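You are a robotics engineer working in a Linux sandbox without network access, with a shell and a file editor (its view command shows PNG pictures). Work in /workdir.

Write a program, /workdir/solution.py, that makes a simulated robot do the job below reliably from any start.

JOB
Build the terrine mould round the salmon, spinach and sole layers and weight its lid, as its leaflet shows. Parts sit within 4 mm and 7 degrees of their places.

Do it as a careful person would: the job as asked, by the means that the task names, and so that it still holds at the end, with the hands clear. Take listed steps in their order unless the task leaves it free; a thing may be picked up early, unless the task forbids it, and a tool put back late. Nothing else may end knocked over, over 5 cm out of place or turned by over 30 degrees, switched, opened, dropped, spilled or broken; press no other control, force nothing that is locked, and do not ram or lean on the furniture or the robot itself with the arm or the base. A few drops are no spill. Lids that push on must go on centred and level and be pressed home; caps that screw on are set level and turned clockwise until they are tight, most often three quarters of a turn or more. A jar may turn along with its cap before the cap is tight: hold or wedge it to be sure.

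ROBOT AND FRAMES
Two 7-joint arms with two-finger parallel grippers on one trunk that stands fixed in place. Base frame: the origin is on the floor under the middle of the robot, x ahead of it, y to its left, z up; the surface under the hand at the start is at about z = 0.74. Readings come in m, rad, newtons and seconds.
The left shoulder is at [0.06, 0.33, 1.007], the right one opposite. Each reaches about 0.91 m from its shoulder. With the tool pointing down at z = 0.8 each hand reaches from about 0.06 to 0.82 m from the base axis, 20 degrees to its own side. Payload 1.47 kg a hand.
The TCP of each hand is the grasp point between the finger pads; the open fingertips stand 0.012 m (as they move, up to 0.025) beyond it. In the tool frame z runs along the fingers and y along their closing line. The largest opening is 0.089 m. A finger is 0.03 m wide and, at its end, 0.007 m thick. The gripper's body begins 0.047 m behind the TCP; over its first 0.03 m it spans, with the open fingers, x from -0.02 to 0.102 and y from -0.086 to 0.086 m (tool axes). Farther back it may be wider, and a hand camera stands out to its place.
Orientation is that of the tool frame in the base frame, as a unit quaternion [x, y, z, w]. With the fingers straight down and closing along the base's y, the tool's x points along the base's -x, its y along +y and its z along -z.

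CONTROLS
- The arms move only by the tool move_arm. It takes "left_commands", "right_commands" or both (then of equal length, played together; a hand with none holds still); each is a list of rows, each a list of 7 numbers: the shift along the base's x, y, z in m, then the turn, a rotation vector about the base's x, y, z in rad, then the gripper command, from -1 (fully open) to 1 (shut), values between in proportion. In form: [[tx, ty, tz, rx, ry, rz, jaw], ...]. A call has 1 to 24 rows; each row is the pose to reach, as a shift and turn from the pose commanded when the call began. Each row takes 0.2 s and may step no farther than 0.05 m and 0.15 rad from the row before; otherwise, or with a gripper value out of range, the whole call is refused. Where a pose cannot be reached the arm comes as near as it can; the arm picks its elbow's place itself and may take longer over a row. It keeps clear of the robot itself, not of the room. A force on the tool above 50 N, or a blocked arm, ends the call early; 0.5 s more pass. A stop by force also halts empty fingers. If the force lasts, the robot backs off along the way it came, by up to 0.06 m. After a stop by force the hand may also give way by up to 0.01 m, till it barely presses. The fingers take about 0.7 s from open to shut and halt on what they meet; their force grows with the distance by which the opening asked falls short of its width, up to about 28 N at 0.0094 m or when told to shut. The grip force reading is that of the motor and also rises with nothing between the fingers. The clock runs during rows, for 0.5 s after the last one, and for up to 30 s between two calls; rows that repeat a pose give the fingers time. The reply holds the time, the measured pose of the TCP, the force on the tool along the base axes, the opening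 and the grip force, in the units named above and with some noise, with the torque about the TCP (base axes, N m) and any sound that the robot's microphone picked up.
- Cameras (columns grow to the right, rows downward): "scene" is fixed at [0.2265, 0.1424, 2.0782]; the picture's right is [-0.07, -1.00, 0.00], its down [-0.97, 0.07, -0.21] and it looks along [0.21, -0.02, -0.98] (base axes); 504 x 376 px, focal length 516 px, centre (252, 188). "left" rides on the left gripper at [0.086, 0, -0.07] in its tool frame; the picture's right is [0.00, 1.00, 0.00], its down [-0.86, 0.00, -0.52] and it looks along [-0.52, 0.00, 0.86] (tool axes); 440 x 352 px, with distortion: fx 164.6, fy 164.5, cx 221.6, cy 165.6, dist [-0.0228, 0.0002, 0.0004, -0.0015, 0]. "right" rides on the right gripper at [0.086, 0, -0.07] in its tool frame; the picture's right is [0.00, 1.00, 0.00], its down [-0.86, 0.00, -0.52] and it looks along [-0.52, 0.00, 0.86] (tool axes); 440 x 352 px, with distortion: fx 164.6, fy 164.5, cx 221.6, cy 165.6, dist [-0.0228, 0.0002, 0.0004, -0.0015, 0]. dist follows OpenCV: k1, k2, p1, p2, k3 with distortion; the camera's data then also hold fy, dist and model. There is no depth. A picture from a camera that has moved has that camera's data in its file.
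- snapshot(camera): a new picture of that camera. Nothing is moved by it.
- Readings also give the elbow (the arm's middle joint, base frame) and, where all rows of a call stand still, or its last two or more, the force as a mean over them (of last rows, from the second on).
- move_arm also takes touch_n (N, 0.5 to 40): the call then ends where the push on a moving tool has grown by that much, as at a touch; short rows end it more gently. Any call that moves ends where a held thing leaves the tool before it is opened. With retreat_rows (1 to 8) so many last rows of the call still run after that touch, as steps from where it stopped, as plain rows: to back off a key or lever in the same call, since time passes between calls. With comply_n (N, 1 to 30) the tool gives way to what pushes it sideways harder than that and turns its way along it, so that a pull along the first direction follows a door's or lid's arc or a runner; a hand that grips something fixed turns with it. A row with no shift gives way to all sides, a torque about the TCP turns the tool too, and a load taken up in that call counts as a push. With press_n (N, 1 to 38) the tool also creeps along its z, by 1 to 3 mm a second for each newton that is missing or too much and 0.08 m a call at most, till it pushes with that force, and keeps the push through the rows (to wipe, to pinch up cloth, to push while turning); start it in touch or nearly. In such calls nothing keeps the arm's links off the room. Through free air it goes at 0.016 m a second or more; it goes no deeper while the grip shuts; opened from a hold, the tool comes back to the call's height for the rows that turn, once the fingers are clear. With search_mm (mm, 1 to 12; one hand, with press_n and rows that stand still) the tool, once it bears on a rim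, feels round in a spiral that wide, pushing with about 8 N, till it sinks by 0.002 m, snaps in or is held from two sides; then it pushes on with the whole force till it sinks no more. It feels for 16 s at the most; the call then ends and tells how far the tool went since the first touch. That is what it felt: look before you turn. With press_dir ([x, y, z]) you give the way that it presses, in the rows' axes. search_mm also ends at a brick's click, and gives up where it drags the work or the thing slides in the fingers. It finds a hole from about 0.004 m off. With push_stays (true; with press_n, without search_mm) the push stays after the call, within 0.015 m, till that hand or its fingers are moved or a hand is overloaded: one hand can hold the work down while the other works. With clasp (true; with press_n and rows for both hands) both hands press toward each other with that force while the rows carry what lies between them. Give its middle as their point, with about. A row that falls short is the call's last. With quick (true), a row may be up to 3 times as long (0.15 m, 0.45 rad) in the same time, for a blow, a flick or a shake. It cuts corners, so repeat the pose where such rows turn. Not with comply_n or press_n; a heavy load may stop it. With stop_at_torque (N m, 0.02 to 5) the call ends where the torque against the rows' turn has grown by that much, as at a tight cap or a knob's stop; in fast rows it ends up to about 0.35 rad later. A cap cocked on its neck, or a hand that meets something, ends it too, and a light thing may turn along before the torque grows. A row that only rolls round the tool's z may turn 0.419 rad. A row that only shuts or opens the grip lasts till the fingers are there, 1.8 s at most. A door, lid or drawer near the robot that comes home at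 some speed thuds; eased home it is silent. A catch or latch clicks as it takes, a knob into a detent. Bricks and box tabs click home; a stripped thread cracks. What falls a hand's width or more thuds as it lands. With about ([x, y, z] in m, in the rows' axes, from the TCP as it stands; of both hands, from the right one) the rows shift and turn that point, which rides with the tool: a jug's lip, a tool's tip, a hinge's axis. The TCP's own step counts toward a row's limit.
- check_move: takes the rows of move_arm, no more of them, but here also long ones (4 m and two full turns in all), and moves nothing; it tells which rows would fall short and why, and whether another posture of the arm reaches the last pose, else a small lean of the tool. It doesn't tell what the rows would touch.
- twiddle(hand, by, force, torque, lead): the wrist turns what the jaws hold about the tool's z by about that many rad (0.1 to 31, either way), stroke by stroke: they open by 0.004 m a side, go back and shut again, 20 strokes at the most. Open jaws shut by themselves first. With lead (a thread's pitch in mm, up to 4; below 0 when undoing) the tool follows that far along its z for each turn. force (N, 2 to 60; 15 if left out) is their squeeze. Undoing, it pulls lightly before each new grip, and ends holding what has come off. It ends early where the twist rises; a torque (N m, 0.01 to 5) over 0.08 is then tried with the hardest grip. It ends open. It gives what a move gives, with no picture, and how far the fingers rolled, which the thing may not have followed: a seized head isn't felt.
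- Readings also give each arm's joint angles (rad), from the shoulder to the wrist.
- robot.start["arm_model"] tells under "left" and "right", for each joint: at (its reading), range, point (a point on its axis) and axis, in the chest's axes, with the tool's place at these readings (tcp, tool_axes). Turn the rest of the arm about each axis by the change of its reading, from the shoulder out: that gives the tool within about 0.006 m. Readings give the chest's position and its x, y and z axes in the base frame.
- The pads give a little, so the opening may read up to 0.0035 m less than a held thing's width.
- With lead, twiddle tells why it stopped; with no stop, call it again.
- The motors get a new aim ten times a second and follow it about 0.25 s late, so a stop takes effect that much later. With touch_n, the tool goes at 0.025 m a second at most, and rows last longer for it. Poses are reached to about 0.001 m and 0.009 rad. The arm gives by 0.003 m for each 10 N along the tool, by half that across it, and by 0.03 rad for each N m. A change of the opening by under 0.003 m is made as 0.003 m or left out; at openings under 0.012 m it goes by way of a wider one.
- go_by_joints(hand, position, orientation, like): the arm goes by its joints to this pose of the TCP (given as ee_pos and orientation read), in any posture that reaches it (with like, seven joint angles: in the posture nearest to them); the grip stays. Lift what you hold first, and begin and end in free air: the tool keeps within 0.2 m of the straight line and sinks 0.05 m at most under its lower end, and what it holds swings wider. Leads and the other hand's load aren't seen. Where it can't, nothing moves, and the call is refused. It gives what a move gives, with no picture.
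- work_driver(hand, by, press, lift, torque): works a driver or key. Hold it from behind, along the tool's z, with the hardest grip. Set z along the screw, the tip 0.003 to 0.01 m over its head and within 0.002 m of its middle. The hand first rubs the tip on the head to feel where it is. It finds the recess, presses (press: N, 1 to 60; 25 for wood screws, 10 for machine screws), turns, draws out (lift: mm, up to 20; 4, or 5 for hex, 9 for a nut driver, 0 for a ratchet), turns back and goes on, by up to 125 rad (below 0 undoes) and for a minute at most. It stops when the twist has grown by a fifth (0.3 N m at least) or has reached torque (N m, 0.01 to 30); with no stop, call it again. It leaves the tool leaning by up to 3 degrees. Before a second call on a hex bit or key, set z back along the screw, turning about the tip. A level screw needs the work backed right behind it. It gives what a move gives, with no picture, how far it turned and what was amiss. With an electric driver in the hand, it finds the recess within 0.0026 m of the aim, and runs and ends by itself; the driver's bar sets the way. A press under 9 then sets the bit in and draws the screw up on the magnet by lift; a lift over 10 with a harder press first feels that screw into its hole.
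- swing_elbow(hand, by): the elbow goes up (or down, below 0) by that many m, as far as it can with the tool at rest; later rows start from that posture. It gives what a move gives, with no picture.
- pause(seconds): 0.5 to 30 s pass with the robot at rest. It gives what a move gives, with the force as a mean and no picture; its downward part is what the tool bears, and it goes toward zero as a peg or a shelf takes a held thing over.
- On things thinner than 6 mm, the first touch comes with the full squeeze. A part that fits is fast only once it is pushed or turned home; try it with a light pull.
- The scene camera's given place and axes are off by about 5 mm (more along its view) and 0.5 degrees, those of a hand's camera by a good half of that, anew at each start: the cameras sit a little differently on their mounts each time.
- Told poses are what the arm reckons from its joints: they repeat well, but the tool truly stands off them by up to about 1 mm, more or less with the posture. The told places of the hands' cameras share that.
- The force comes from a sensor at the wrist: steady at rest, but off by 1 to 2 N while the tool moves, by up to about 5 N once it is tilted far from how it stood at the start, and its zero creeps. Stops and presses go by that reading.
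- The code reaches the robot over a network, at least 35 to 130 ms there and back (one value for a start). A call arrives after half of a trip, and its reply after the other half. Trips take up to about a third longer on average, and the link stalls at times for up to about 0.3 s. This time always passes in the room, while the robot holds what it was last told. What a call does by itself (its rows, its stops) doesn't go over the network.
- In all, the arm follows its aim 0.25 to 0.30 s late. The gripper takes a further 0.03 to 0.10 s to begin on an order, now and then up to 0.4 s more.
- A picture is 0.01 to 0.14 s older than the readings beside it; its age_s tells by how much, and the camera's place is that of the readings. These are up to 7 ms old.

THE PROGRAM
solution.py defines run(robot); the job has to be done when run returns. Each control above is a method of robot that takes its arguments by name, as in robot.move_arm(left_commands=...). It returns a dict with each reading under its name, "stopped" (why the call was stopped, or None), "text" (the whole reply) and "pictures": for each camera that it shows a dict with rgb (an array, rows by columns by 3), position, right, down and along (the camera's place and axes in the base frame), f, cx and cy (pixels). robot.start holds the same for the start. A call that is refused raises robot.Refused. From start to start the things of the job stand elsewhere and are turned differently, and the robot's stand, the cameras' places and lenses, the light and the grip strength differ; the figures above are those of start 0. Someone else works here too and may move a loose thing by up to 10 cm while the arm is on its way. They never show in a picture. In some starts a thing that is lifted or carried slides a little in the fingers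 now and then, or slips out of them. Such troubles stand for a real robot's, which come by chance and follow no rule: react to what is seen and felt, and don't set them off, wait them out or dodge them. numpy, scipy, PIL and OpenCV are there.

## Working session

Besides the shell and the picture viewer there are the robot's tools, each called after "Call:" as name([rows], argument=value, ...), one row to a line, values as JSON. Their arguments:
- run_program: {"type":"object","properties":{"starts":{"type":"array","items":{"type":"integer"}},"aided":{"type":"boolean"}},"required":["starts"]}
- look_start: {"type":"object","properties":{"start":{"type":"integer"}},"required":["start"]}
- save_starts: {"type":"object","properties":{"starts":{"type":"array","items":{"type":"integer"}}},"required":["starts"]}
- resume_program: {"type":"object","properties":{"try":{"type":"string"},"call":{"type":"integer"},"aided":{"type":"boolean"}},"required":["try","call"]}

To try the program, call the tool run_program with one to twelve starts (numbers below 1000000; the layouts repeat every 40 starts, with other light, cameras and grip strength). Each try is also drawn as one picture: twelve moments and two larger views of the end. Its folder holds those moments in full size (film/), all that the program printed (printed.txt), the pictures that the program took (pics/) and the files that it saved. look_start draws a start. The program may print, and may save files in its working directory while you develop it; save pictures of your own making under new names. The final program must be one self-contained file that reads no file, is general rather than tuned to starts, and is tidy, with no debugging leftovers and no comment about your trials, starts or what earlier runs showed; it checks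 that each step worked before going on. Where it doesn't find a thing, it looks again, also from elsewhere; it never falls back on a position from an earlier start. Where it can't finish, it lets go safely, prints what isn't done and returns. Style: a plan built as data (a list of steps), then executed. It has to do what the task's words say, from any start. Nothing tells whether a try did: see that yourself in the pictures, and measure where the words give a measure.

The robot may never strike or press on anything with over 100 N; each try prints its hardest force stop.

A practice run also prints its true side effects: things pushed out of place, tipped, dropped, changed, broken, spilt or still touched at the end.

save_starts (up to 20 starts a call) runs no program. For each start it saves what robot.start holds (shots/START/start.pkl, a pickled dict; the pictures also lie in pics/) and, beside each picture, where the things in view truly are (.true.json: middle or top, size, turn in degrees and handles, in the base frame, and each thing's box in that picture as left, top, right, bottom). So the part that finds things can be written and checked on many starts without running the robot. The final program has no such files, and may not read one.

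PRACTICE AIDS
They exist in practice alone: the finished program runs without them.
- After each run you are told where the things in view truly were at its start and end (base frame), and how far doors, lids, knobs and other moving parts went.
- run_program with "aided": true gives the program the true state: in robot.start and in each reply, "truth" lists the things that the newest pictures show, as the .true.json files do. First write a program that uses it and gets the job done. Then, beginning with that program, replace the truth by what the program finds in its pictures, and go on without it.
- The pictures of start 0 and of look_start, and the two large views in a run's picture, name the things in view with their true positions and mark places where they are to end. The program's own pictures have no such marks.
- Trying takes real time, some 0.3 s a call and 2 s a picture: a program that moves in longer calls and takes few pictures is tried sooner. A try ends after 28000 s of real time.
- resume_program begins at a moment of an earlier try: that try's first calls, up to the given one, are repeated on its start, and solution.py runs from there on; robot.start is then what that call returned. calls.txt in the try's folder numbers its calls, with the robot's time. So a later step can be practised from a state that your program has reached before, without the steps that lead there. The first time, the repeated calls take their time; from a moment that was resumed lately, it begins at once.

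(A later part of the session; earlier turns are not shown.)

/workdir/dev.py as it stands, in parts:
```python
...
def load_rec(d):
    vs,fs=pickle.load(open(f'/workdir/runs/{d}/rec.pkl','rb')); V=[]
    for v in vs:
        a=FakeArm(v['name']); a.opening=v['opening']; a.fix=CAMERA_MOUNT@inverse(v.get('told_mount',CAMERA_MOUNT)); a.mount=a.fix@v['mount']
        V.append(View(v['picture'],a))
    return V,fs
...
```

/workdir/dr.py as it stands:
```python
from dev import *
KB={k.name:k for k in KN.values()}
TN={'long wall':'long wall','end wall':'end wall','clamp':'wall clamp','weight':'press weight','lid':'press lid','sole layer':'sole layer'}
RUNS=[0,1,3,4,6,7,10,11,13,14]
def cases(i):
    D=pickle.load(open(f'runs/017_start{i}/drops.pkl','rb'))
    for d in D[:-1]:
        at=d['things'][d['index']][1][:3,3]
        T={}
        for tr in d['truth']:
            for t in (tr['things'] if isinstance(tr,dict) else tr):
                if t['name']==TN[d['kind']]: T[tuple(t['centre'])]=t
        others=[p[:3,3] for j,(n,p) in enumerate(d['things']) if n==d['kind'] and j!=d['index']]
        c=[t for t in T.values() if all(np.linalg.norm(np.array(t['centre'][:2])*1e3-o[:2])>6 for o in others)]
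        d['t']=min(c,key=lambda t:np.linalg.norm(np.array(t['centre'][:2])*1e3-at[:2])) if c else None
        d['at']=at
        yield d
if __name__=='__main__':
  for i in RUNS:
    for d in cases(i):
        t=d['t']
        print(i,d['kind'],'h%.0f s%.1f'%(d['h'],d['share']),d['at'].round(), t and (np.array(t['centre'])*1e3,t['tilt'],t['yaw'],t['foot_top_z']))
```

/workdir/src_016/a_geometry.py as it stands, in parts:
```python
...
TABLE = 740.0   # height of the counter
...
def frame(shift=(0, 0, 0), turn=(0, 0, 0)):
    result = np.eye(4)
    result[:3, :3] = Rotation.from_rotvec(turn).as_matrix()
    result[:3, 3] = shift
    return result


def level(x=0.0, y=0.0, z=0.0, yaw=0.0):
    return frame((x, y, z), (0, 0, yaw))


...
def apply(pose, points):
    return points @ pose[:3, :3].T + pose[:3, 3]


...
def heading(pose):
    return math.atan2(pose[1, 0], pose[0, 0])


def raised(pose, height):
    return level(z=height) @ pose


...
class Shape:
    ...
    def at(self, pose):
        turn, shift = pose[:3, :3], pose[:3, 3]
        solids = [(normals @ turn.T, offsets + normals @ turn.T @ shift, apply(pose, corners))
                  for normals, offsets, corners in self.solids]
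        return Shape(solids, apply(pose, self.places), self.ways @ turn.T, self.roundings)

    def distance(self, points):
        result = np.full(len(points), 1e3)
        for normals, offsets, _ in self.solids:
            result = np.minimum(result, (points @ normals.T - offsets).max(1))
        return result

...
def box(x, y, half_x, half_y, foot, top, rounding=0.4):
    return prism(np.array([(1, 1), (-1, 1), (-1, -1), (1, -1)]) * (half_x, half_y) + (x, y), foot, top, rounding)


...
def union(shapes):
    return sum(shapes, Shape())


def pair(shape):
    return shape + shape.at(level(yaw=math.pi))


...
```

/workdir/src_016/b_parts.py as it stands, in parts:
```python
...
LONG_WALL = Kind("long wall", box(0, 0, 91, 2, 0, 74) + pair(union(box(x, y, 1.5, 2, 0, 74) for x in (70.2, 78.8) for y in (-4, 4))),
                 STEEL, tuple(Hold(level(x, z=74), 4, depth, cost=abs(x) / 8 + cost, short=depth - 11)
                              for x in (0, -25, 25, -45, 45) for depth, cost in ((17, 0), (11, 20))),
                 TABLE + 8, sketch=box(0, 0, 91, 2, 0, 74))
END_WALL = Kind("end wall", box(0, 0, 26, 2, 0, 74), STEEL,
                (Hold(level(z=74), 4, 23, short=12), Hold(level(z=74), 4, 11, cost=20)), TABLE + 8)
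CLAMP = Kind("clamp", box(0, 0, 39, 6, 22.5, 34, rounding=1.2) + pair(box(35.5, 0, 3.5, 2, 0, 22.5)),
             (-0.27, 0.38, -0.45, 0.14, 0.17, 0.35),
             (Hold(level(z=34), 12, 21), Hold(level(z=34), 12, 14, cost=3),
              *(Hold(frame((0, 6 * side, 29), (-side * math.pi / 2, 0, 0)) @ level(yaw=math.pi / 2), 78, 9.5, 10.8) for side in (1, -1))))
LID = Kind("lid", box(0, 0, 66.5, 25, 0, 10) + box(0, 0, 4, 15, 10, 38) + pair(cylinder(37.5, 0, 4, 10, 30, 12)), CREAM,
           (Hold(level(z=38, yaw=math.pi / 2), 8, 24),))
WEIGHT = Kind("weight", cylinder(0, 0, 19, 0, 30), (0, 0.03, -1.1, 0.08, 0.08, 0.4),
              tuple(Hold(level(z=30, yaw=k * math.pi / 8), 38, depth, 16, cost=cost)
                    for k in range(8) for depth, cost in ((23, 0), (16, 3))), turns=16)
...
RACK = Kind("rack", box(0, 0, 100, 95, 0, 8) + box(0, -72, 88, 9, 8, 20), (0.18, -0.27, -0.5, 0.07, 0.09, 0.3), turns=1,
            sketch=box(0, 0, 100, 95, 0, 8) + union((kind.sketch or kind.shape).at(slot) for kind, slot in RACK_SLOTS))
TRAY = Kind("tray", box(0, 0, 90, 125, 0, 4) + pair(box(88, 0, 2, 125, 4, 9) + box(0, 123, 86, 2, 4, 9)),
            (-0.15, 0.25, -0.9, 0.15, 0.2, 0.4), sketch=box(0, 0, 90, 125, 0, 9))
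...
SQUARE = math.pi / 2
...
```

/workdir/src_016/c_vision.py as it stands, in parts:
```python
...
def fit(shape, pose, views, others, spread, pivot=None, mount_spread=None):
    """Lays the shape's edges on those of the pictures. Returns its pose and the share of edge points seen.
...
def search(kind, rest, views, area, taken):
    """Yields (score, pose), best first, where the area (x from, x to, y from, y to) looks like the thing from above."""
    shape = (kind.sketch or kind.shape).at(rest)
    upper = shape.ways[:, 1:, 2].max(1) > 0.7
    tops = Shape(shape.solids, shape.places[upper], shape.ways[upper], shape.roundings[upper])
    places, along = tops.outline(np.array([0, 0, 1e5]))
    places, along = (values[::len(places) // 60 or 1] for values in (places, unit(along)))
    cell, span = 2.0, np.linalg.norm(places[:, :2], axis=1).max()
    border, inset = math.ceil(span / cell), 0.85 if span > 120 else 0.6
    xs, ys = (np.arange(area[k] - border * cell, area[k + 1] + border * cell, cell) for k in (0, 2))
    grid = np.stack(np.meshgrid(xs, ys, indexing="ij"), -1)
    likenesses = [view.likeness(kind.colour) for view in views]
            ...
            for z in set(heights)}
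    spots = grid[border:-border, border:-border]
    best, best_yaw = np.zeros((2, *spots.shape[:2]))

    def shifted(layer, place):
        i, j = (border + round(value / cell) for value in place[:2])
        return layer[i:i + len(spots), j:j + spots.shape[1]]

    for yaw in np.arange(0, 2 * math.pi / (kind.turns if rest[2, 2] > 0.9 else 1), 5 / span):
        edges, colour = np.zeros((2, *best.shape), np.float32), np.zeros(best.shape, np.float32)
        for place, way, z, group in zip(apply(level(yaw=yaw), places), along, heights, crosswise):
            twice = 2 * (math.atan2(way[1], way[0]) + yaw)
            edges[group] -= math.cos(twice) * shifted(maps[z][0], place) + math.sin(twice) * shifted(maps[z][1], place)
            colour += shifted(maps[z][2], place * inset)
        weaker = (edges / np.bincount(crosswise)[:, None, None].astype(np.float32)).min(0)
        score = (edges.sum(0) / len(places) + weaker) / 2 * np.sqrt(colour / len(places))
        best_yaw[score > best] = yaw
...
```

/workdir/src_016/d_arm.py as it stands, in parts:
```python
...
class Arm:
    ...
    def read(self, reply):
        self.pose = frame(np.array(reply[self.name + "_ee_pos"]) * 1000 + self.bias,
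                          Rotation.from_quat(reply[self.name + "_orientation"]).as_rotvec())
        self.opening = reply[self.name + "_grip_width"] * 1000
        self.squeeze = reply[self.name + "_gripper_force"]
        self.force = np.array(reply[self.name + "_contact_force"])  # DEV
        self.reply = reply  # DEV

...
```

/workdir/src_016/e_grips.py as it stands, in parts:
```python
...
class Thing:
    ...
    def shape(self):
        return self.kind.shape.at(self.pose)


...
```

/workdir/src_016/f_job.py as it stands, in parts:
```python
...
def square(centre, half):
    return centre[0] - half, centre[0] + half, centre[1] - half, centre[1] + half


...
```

View /workdir/v/a.png

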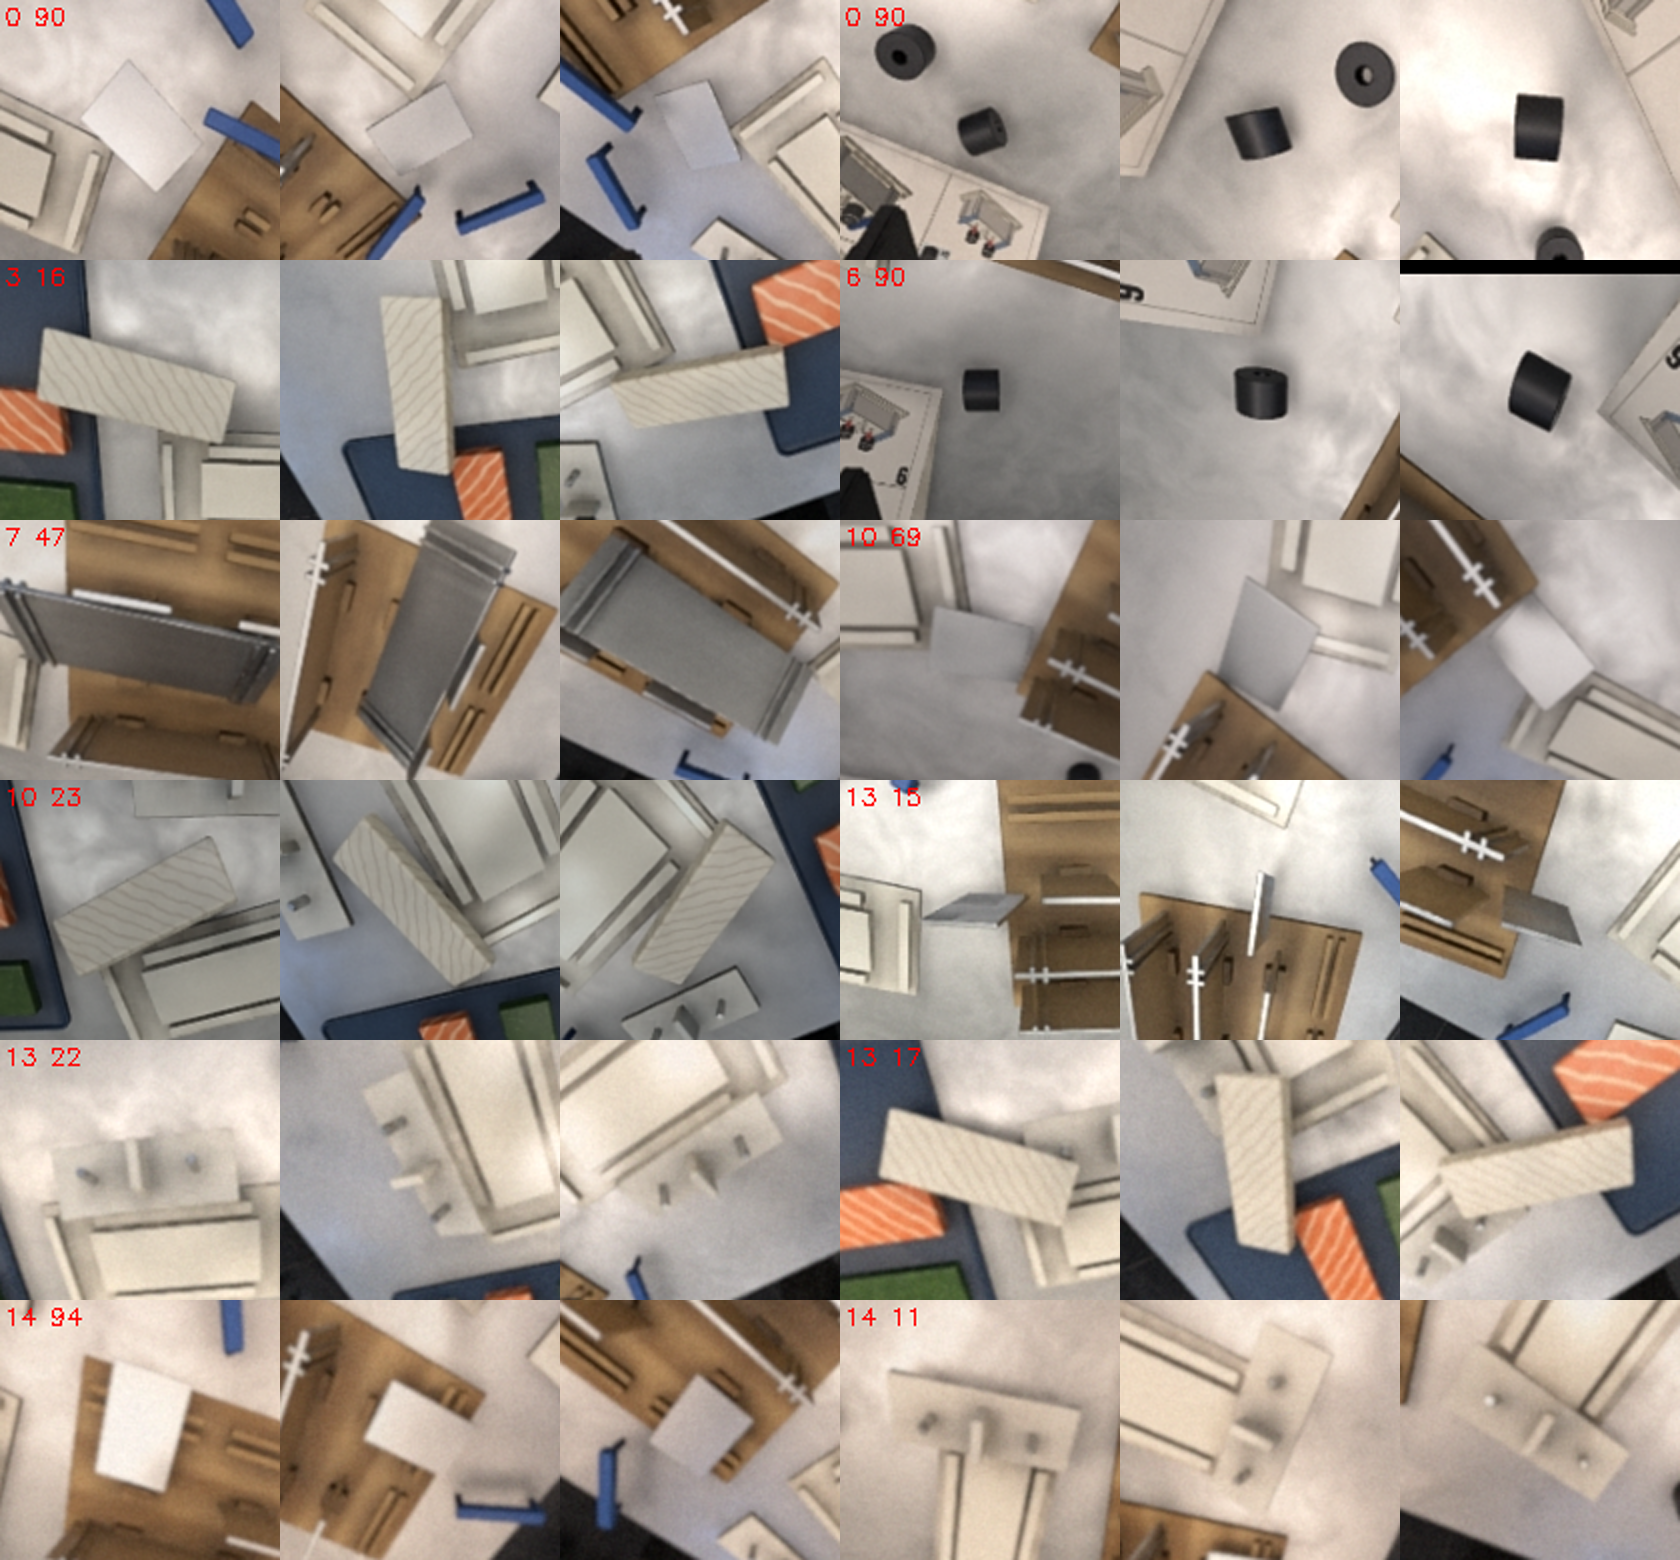

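```bash
cd /workdir && python3 - <<'E'
import re
p='src/c_vision.py'; s=open(p).read()
s=s.replace("upper = shape.ways[:, 1:, 2].max(1) > 0.7","upper = shape.ways[:, 1:, 2].max(1) > 0.1")
s=s.replace("(kind.turns if rest[2, 2] > 0.9 else 1)","(kind.turns if rest[2, 2] > 0.999 else 1)")
open(p,'w').write(s)
E
cat > d5.py <<'E'
from dr import *
from multiprocessing import Pool
cv2.setNumThreads(1)
def middle(kind): return np.array([0,0,kind.shape.places[:,2].max()/2])
ATT={LONG_WALL:(0,.8,SQUARE),END_WALL:(0,.8,SQUARE),CLAMP:(0,SQUARE,math.pi),WEIGHT:(0,SQUARE)}
def rests2(kind):
    out=[]
    for a in ATT.get(kind,(0,)):
        for turn,hs in (((0,0,0),(0,9,18)),((.3,0,0),(0,9)),((0,.3,0),(0,9))):
            p=frame(turn=turn)@frame(turn=(a,0,0))@frame(-middle(kind))
            low=apply(p,kind.shape.places)[:,2].min()
            out+=[raised(p,TABLE+h-low) for h in hs]
    return out
def err(kind,pose,t):
    c=apply(pose,middle(kind)); tilt=np.degrees(math.acos(np.clip(pose[2,2],-1,1))); tt=t['tilt']
    if kind not in (CLAMP,LID): tilt,tt=min(tilt,180-tilt),min(tt,180-tt)
    return np.linalg.norm(c-np.array(t['centre'])*1e3),abs(tilt-tt)
def work(i):
    V=load_rec(f'017_start{i}')[0]; out=[]; gone=[]
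    for d in cases(i):
        t=d['t']; kind=KB[d['kind']]; t0=time.time()
        others=[Thing(KB[n],p) for j,(n,p) in enumerate(d['things']) if j!=d['index']]
        views=[V[k] for k in d['views']]
        screen=union(o.shape for o in others if o.kind not in (RACK,TRAY))
        M=[(s,p,r) for r,rest in enumerate(rests2(kind)) for s,p in itertools.islice(search(kind,rest,views,square(d['at'],110),screen),3)]
        out.append((i,d,M,time.time()-t0))
    return out
if __name__=='__main__':
    R=sum(Pool(2).map(work,RUNS),[])
    pickle.dump(R,open('d5.pkl','wb'))
    for i,d,M,tm in R:
        kind=KB[d['kind']]; M.sort(key=lambda m:-m[0]); E=[err(kind,p,d['t']) for _,p,_ in M]
        good=[k for k,e in enumerate(E) if e[0]<10 and e[1]<15]
        print(i,kind.name,d['t']['tilt'],'top %.2f'%M[0][0],np.round(E[0]),'good',good[:3],'%.2f'%M[good[0]][0] if good else '','%.0fs'%tm)
E
OMP_NUM_THREADS=1 python3 d5.py
```

```text
0 long wall 0 top 0.28 [4. 0.] good [0, 3] 0.28 18s
0 end wall 90 top 0.37 [4. 0.] good [0, 1, 2] 0.37 9s
0 end wall 0 top 0.25 [117.  90.] good [1, 5] 0.24 9s
0 clamp 180 top 0.20 [1. 0.] good [0, 7] 0.20 8s
0 weight 90 top 0.48 [2. 0.] good [0, 1, 2] 0.48 4s
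0 lid 0 top 0.28 [2. 0.] good [0, 1] 0.28 4s
0 sole layer 0 top 0.52 [ 3. 17.] good [1, 2] 0.50 3s
1 long wall 0 top 0.22 [107.   0.] good [1] 0.21 16s
1 end wall 0 top 0.26 [2. 0.] good [0, 4] 0.26 9s
1 end wall 0 top 0.32 [1. 0.] good [0, 2] 0.32 9s
1 clamp 180 top 0.26 [1. 0.] good [0, 4] 0.26 8s
1 weight 0 top 0.63 [2. 0.] good [0, 3] 0.63 4s
1 lid 0 top 0.26 [1. 0.] good [0, 2] 0.26 4s
1 sole layer 7 top 0.46 [4. 7.] good [0, 1, 2] 0.46 3s
3 long wall 0 top 0.25 [2. 0.] good [0, 4] 0.25 18s
3 end wall 0 top 0.34 [105.  90.] good [3] 0.23 9s
3 clamp 176 top 0.25 [2. 4.] good [0, 1, 3] 0.25 8s
3 weight 0 top 0.65 [2. 0.] good [0, 3] 0.65 4s
3 lid 0 top 0.24 [2. 0.] good [0, 2] 0.24 4s
3 sole layer 16 top 0.50 [ 3. 16.] good [1, 3, 5] 0.44 3s
4 long wall 0 top 0.29 [4. 0.] good [0] 0.29 16s
4 end wall 0 top 0.30 [103.  90.] good [1, 9] 0.28 9s
4 end wall 4 top 0.23 [1. 4.] good [0, 8] 0.23 10s
4 clamp 0 top 0.42 [1. 0.] good [0, 2] 0.42 9s
4 weight 0 top 0.67 [2. 0.] good [0, 3] 0.67 4s
4 lid 0 top 0.28 [3. 0.] good [0, 1] 0.28 4s
4 sole layer 0 top 0.58 [6. 0.] good [0, 2] 0.58 4s
6 long wall 0 top 0.26 [98. 17.] good [4] 0.20 18s
6 end wall 0 top 0.26 [2. 0.] good [0, 6] 0.26 16s
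6 end wall 0 top 0.32 [2. 0.] good [0, 6] 0.32 11s
6 clamp 180 top 0.24 [2. 0.] good [0, 11] 0.24 8s
6 weight 90 top 0.42 [2. 0.] good [0, 3, 10] 0.42 4s
6 lid 0 top 0.32 [1. 0.] good [0, 2] 0.32 3s
6 sole layer 176 top 0.49 [1. 4.] good [0, 1, 2] 0.49 4s
7 long wall 47 top 0.26 [4. 1.] good [0, 1] 0.26 20s
7 clamp 0 top 0.42 [1. 0.] good [0, 1] 0.42 8s
7 weight 0 top 0.64 [1. 0.] good [0, 3] 0.64 4s
7 lid 0 top 0.30 [1. 0.] good [0, 1] 0.30 5s
7 sole layer 0 top 0.59 [6. 0.] good [0, 2] 0.59 5s
10 long wall 0 top 0.22 [107.   0.] good [1] 0.22 17s
10 end wall 6 top 0.35 [2. 6.] good [0, 1] 0.35 10s
10 end wall 69 top 0.39 [4. 4.] good [0, 2, 4] 0.39 10s
10 clamp 90 top 0.22 [2. 0.] good [0] 0.22 8s
10 weight 0 top 0.61 [1. 0.] good [0, 3] 0.61 4s
10 lid 0 top 0.25 [2. 0.] good [0, 1] 0.25 4s
10 sole layer 23 top 0.37 [ 9. 23.] good [2, 6] 0.34 4s
11 long wall 0 top 0.25 [109.   0.] good [4] 0.21 18s
11 end wall 0 top 0.32 [167.  90.] good [2, 20] 0.28 12s
11 clamp 90 top 0.23 [16. 90.] good [1] 0.22 9s
11 weight 0 top 0.61 [1. 0.] good [0, 3] 0.61 4s
11 lid 0 top 0.31 [1. 0.] good [0, 1] 0.31 3s
11 sole layer 0 top 0.45 [2. 0.] good [0, 2] 0.45 5s
13 long wall 0 top 0.23 [112.   0.] good [3] 0.20 18s
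13 end wall 0 top 0.26 [2. 0.] good [0] 0.26 10s
13 end wall 15 top 0.28 [71. 15.] good []  10s
13 clamp 90 top 0.25 [19. 73.] good [2, 6] 0.24 8s
13 weight 0 top 0.61 [1. 0.] good [0, 1] 0.61 4s
13 lid 22 top 0.26 [70. 22.] good [1, 3] 0.21 4s
13 sole layer 17 top 0.48 [ 1. 17.] good [2, 3] 0.44 4s
14 long wall 0 top 0.29 [10.  0.] good [0] 0.29 17s
14 end wall 94 top 0.50 [1. 4.] good [0, 1, 2] 0.50 10s
14 end wall 0 top 0.44 [104.  90.] good [6] 0.32 9s
14 clamp 0 top 0.42 [2. 0.] good [0, 1] 0.42 8s
14 weight 180 top 0.60 [1. 0.] good [0, 3] 0.60 4s
14 lid 11 top 0.23 [ 3. 11.] good [0, 2, 3] 0.23 3s
14 sole layer 3 top 0.43 [5. 3.] good [0, 2, 3] 0.43 4s
```

```bash
cd /workdir && cat > d6.py <<'E'
from d5 import *
R=pickle.load(open('d5.pkl','rb'))
HOLD=union(pair(box(45,y,12,9.5,8,20).at(level(0,-y))).at(level(0,y)) if 0 else box(x,y,12,9.5,8,20) for x in (45,-45) for y in (24,72,-24))
def work(i):
    V=load_rec(f'017_start{i}')[0]; out=[]; prev=[]
    for j,d,M,_ in R:
        if j!=i: continue
        kind=KB[d['kind']]; t=d['t']
        others=[Thing(KB[n],p) for j,(n,p) in enumerate(d['things']) if j!=d['index']]+prev
        views=[V[k] for k in d['views']]
        screen=union(o.shape for o in others if o.kind not in (RACK,TRAY))
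        M.sort(key=lambda m:-m[0]); C=[]; t0=time.time()
        for s,p,r in M[:12]:
            c=apply(p,middle(kind))
            q,share=fit(kind.shape,p,views,screen,(3,3,4,.12,.12,.06),level(*c,heading(p)))
            q,share=fit(kind.shape,q,views,screen,(1,1,1,.03,.03,.02),level(*c,heading(p)))
            pts=apply(q,kind.shape.places)
            pen=max(-screen.distance(pts).min(),TABLE-pts[:,2].min(), -kind.shape.at(q).distance(screen.places).min())
            e=err(kind,q,t); C.append((s,share,pen,e[0]<3.5 and e[1]<5,e,q))
        g=[c for c in C if c[3]]
        if g: prev.append(Thing(kind,max(g,key=lambda c:c[1])[5]))
        out.append((i,d['kind'],t['tilt'],C,time.time()-t0))
    return out
if __name__=='__main__':
    O=sum(Pool(2).map(work,RUNS),[]); pickle.dump(O,open('d6.pkl','wb'))
    for i,n,tilt,C,tm in O:
        g=max([c for c in C if c[3]],key=lambda c:c[1],default=None); b=sorted([c for c in C if not c[3]],key=lambda c:-c[1])[:2]
        f=lambda c:'s%.2f sh%.2f pen%.0f e%.0f/%.0f'%(c[0],c[1],c[2],*c[4]) if c else 'NONE'
        print(i,n,tilt,'|',f(g),'|',*['['+f(c)+']' for c in b],'<<<' if not g or b and b[0][1]>g[1]-.05 else '')
E
OMP_NUM_THREADS=1 python3 d6.py
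```

```text
0 long wall 0 | s0.28 sh0.78 pen-7 e1/0 | [s0.19 sh0.58 pen-13 e5/1] [s0.22 sh0.51 pen2 e58/16] 
0 end wall 90 | s0.37 sh0.79 pen3 e3/2 | [s0.32 sh0.66 pen0 e6/3] [s0.24 sh0.64 pen0 e7/3] 
0 end wall 0 | s0.20 sh0.82 pen-7 e1/0 | [s0.21 sh0.41 pen0 e125/2] [s0.19 sh0.36 pen4 e133/88] 
0 clamp 180 | s0.17 sh0.85 pen-0 e2/1 | [s0.14 sh0.56 pen4 e6/163] [s0.11 sh0.50 pen-8 e12/161] 
0 weight 90 | s0.35 sh0.94 pen2 e3/1 | [s0.27 sh0.43 pen-5 e10/64] [s0.36 sh0.41 pen2 e3/73] 
0 lid 0 | s0.18 sh0.74 pen0 e2/3 | [s0.12 sh0.42 pen-2 e17/13] [s0.12 sh0.41 pen-4 e22/15] 
0 sole layer 0 | s0.50 sh0.87 pen-2 e1/3 | [s0.34 sh0.66 pen-2 e9/9] [s0.27 sh0.62 pen-3 e16/13] 
1 long wall 0 | NONE | [s0.21 sh0.56 pen-7 e8/2] [s0.19 sh0.44 pen2 e59/17] <<<
1 end wall 0 | s0.22 sh0.82 pen-7 e1/2 | [s0.19 sh0.43 pen1 e93/90] [s0.24 sh0.39 pen3 e154/2] 
1 end wall 0 | s0.32 sh0.86 pen-8 e1/1 | [s0.31 sh0.66 pen1 e91/1] [s0.19 sh0.43 pen1 e160/0] 
1 clamp 180 | s0.15 sh0.85 pen-1 e3/2 | [s0.16 sh0.85 pen2 e103/179] [s0.20 sh0.71 pen10 e9/177] <<<
1 weight 0 | s0.57 sh0.70 pen4 e2/5 | [s0.47 sh0.61 pen-3 e5/6] [s0.47 sh0.61 pen-3 e5/6] 
1 lid 0 | s0.12 sh0.71 pen-0 e1/1 | [s0.11 sh0.49 pen2 e10/9] [s0.10 sh0.44 pen-1 e19/15] 
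1 sole layer 7 | s0.39 sh0.71 pen1 e0/1 | [s0.19 sh0.51 pen10 e98/1] [s0.20 sh0.47 pen11 e94/16] 
3 long wall 0 | s0.25 sh0.74 pen-7 e1/0 | [s0.18 sh0.42 pen-7 e14/4] [s0.19 sh0.39 pen13 e53/9] 
3 end wall 0 | s0.23 sh0.53 pen1 e2/2 | [s0.34 sh0.67 pen2 e109/86] [s0.24 sh0.49 pen2 e96/45] <<<
3 clamp 176 | s0.10 sh0.84 pen0 e1/0 | [s0.16 sh0.49 pen-1 e2/170] [s0.13 sh0.48 pen-7 e6/170] 
3 weight 0 | s0.25 sh0.74 pen2 e1/3 | [s0.23 sh0.63 pen4 e99/82] [s0.27 sh0.39 pen3 e3/86] 
3 lid 0 | s0.19 sh0.72 pen1 e1/0 | [s0.12 sh0.56 pen1 e6/7] [s0.13 sh0.44 pen-6 e14/8] 
3 sole layer 16 | s0.39 sh0.82 pen1 e1/1 | [s0.26 sh0.67 pen6 e136/11] [s0.20 sh0.59 pen3 e115/6] 
4 long wall 0 | s0.29 sh0.72 pen0 e1/0 | [s0.27 sh0.30 pen7 e115/83] [s0.24 sh0.29 pen4 e62/88] 
4 end wall 0 | s0.28 sh0.86 pen-8 e1/0 | [s0.25 sh0.53 pen4 e117/87] [s0.23 sh0.52 pen6 e97/69] 
4 end wall 4 | s0.23 sh0.84 pen-8 e1/0 | [s0.19 sh0.68 pen2 e90/3] [s0.17 sh0.50 pen3 e92/2] 
4 clamp 0 | s0.29 sh0.75 pen1 e1/2 | [s0.30 sh0.77 pen1 e1/12] [s0.26 sh0.76 pen1 e1/7] <<<
4 weight 0 | s0.57 sh0.89 pen2 e2/2 | [s0.25 sh0.42 pen2 e5/79] [s0.22 sh0.37 pen-4 e9/86] 
4 lid 0 | s0.18 sh0.84 pen-1 e2/0 | [s0.14 sh0.50 pen-2 e11/21] [s0.15 sh0.46 pen3 e13/13] 
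4 sole layer 0 | s0.58 sh0.88 pen-3 e2/2 | [s0.33 sh0.63 pen-2 e29/2] [s0.22 sh0.62 pen-2 e29/2] 
6 long wall 0 | s0.20 sh0.81 pen-8 e1/0 | [s0.22 sh0.62 pen-8 e9/0] [s0.20 sh0.47 pen2 e58/17] 
6 end wall 0 | s0.20 sh0.79 pen-8 e1/1 | [s0.24 sh0.49 pen3 e106/88] [s0.20 sh0.47 pen4 e157/43] 
6 end wall 0 | s0.32 sh0.89 pen-8 e2/0 | [s0.28 sh0.62 pen0 e91/1] [s0.23 sh0.48 pen-2 e91/89] 
6 clamp 180 | s0.24 sh0.81 pen-1 e2/0 | [s0.13 sh0.76 pen1 e92/175] [s0.14 sh0.66 pen5 e94/174] <<<
6 weight 90 | s0.42 sh0.82 pen1 e2/1 | [s0.39 sh0.48 pen3 e5/71] [s0.39 sh0.47 pen3 e5/71] 
6 lid 0 | s0.32 sh0.70 pen0 e1/1 | [s0.18 sh0.66 pen1 e2/8] [s0.26 sh0.65 pen3 e1/9] <<<
6 sole layer 176 | s0.42 sh0.74 pen-4 e1/0 | [s0.22 sh0.64 pen8 e114/6] [s0.24 sh0.59 pen8 e114/8] 
7 long wall 47 | s0.26 sh0.67 pen2 e2/2 | [s0.18 sh0.35 pen2 e32/42] [s0.18 sh0.32 pen2 e30/45] 
7 clamp 0 | s0.42 sh0.83 pen1 e1/3 | [s0.27 sh0.83 pen1 e2/9] [s0.24 sh0.81 pen1 e2/8] <<<
7 weight 0 | s0.44 sh0.85 pen2 e2/2 | [s0.32 sh0.43 pen-0 e8/76] [s0.26 sh0.43 pen1 e4/84] 
7 lid 0 | s0.30 sh0.77 pen1 e1/2 | [s0.14 sh0.48 pen2 e9/10] [s0.14 sh0.47 pen1 e10/9] 
7 sole layer 0 | s0.58 sh0.88 pen-4 e2/1 | [s0.35 sh0.62 pen-3 e15/13] [s0.24 sh0.53 pen-2 e54/3] 
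10 long wall 0 | s0.22 sh0.70 pen-7 e2/0 | [s0.20 sh0.54 pen-7 e10/0] [s0.19 sh0.42 pen2 e57/17] 
10 end wall 6 | s0.35 sh0.85 pen-7 e2/1 | [s0.20 sh0.46 pen-4 e122/4] [s0.18 sh0.46 pen1 e101/74] 
10 end wall 69 | s0.39 sh0.66 pen2 e3/0 | [s0.35 sh0.64 pen-3 e5/5] [s0.35 sh0.64 pen1 e4/2] <<<
10 clamp 90 | s0.22 sh0.90 pen1 e2/1 | [s0.17 sh0.87 pen1 e171/90] [s0.19 sh0.61 pen-0 e15/86] <<<
10 weight 0 | s0.29 sh0.80 pen0 e1/1 | [s0.24 sh0.44 pen-2 e8/85] [s0.33 sh0.42 pen-1 e8/75] 
10 lid 0 | s0.22 sh0.65 pen0 e2/2 | [s0.19 sh0.65 pen3 e2/6] [s0.12 sh0.57 pen-2 e4/3] <<<
10 sole layer 23 | s0.34 sh0.88 pen2 e0/1 | [s0.35 sh0.76 pen5 e5/19] [s0.37 sh0.76 pen4 e5/22] 
11 long wall 0 | NONE | [s0.24 sh0.63 pen-7 e9/5] [s0.21 sh0.63 pen-7 e9/5] <<<
11 end wall 0 | s0.28 sh0.85 pen-7 e1/0 | [s0.32 sh0.70 pen2 e173/89] [s0.32 sh0.54 pen2 e170/76] 
11 clamp 90 | s0.18 sh0.90 pen1 e2/1 | [s0.18 sh0.69 pen0 e15/86] [s0.17 sh0.67 pen1 e15/87] 
11 weight 0 | s0.57 sh0.70 pen3 e2/3 | [s0.46 sh0.59 pen-3 e5/6] [s0.32 sh0.58 pen-3 e5/6] 
11 lid 0 | s0.31 sh0.76 pen0 e1/2 | [s0.15 sh0.47 pen4 e7/8] [s0.16 sh0.47 pen-0 e9/7] 
11 sole layer 0 | s0.32 sh0.64 pen1 e1/0 | [s0.24 sh0.72 pen8 e142/5] [s0.26 sh0.72 pen8 e143/5] <<<
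13 long wall 0 | s0.20 sh0.64 pen-8 e3/0 | [s0.23 sh0.30 pen-6 e113/2] [s0.18 sh0.27 pen4 e101/18] 
13 end wall 0 | s0.26 sh0.82 pen-8 e1/0 | [s0.22 sh0.72 pen0 e90/0] [s0.20 sh0.46 pen3 e129/6] 
13 end wall 15 | s0.21 sh0.87 pen-1 e2/1 | [s0.28 sh0.82 pen0 e71/15] [s0.19 sh0.58 pen5 e109/74] 
13 clamp 90 | s0.24 sh0.87 pen-1 e2/0 | [s0.19 sh0.69 pen6 e2/14] [s0.19 sh0.60 pen-1 e18/88] 
13 weight 0 | s0.47 sh0.80 pen3 e2/4 | [s0.47 sh0.72 pen2 e2/6] [s0.39 sh0.47 pen-7 e7/1] 
13 lid 22 | s0.14 sh0.78 pen1 e1/1 | [s0.26 sh0.40 pen2 e69/16] [s0.16 sh0.35 pen1 e70/16] 
13 sole layer 17 | s0.37 sh0.90 pen5 e0/1 | [s0.19 sh0.75 pen8 e103/10] [s0.44 sh0.72 pen8 e1/8] 
14 long wall 0 | NONE | [s0.29 sh0.58 pen-8 e6/0] [s0.22 sh0.30 pen3 e124/48] <<<
14 end wall 94 | s0.38 sh0.91 pen-15 e1/0 | [s0.33 sh0.74 pen-0 e107/85] [s0.26 sh0.62 pen2 e135/6] 
14 end wall 0 | s0.32 sh0.73 pen-8 e3/4 | [s0.42 sh0.94 pen1 e107/76] [s0.40 sh0.93 pen0 e105/85] <<<
14 clamp 0 | s0.42 sh0.87 pen-0 e2/1 | [s0.22 sh0.61 pen-10 e12/3] [s0.16 sh0.49 pen-18 e20/175] 
14 weight 180 | s0.49 sh0.84 pen2 e1/2 | [s0.54 sh0.75 pen3 e2/9] [s0.54 sh0.75 pen3 e2/9] 
14 lid 11 | s0.21 sh0.65 pen-0 e1/1 | [s0.14 sh0.38 pen3 e98/6] [s0.11 sh0.37 pen3 e100/6] 
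14 sole layer 3 | s0.43 sh0.90 pen4 e2/5 | [s0.42 sh0.91 pen5 e2/6] [s0.30 sh0.75 pen3 e4/7] <<<
```

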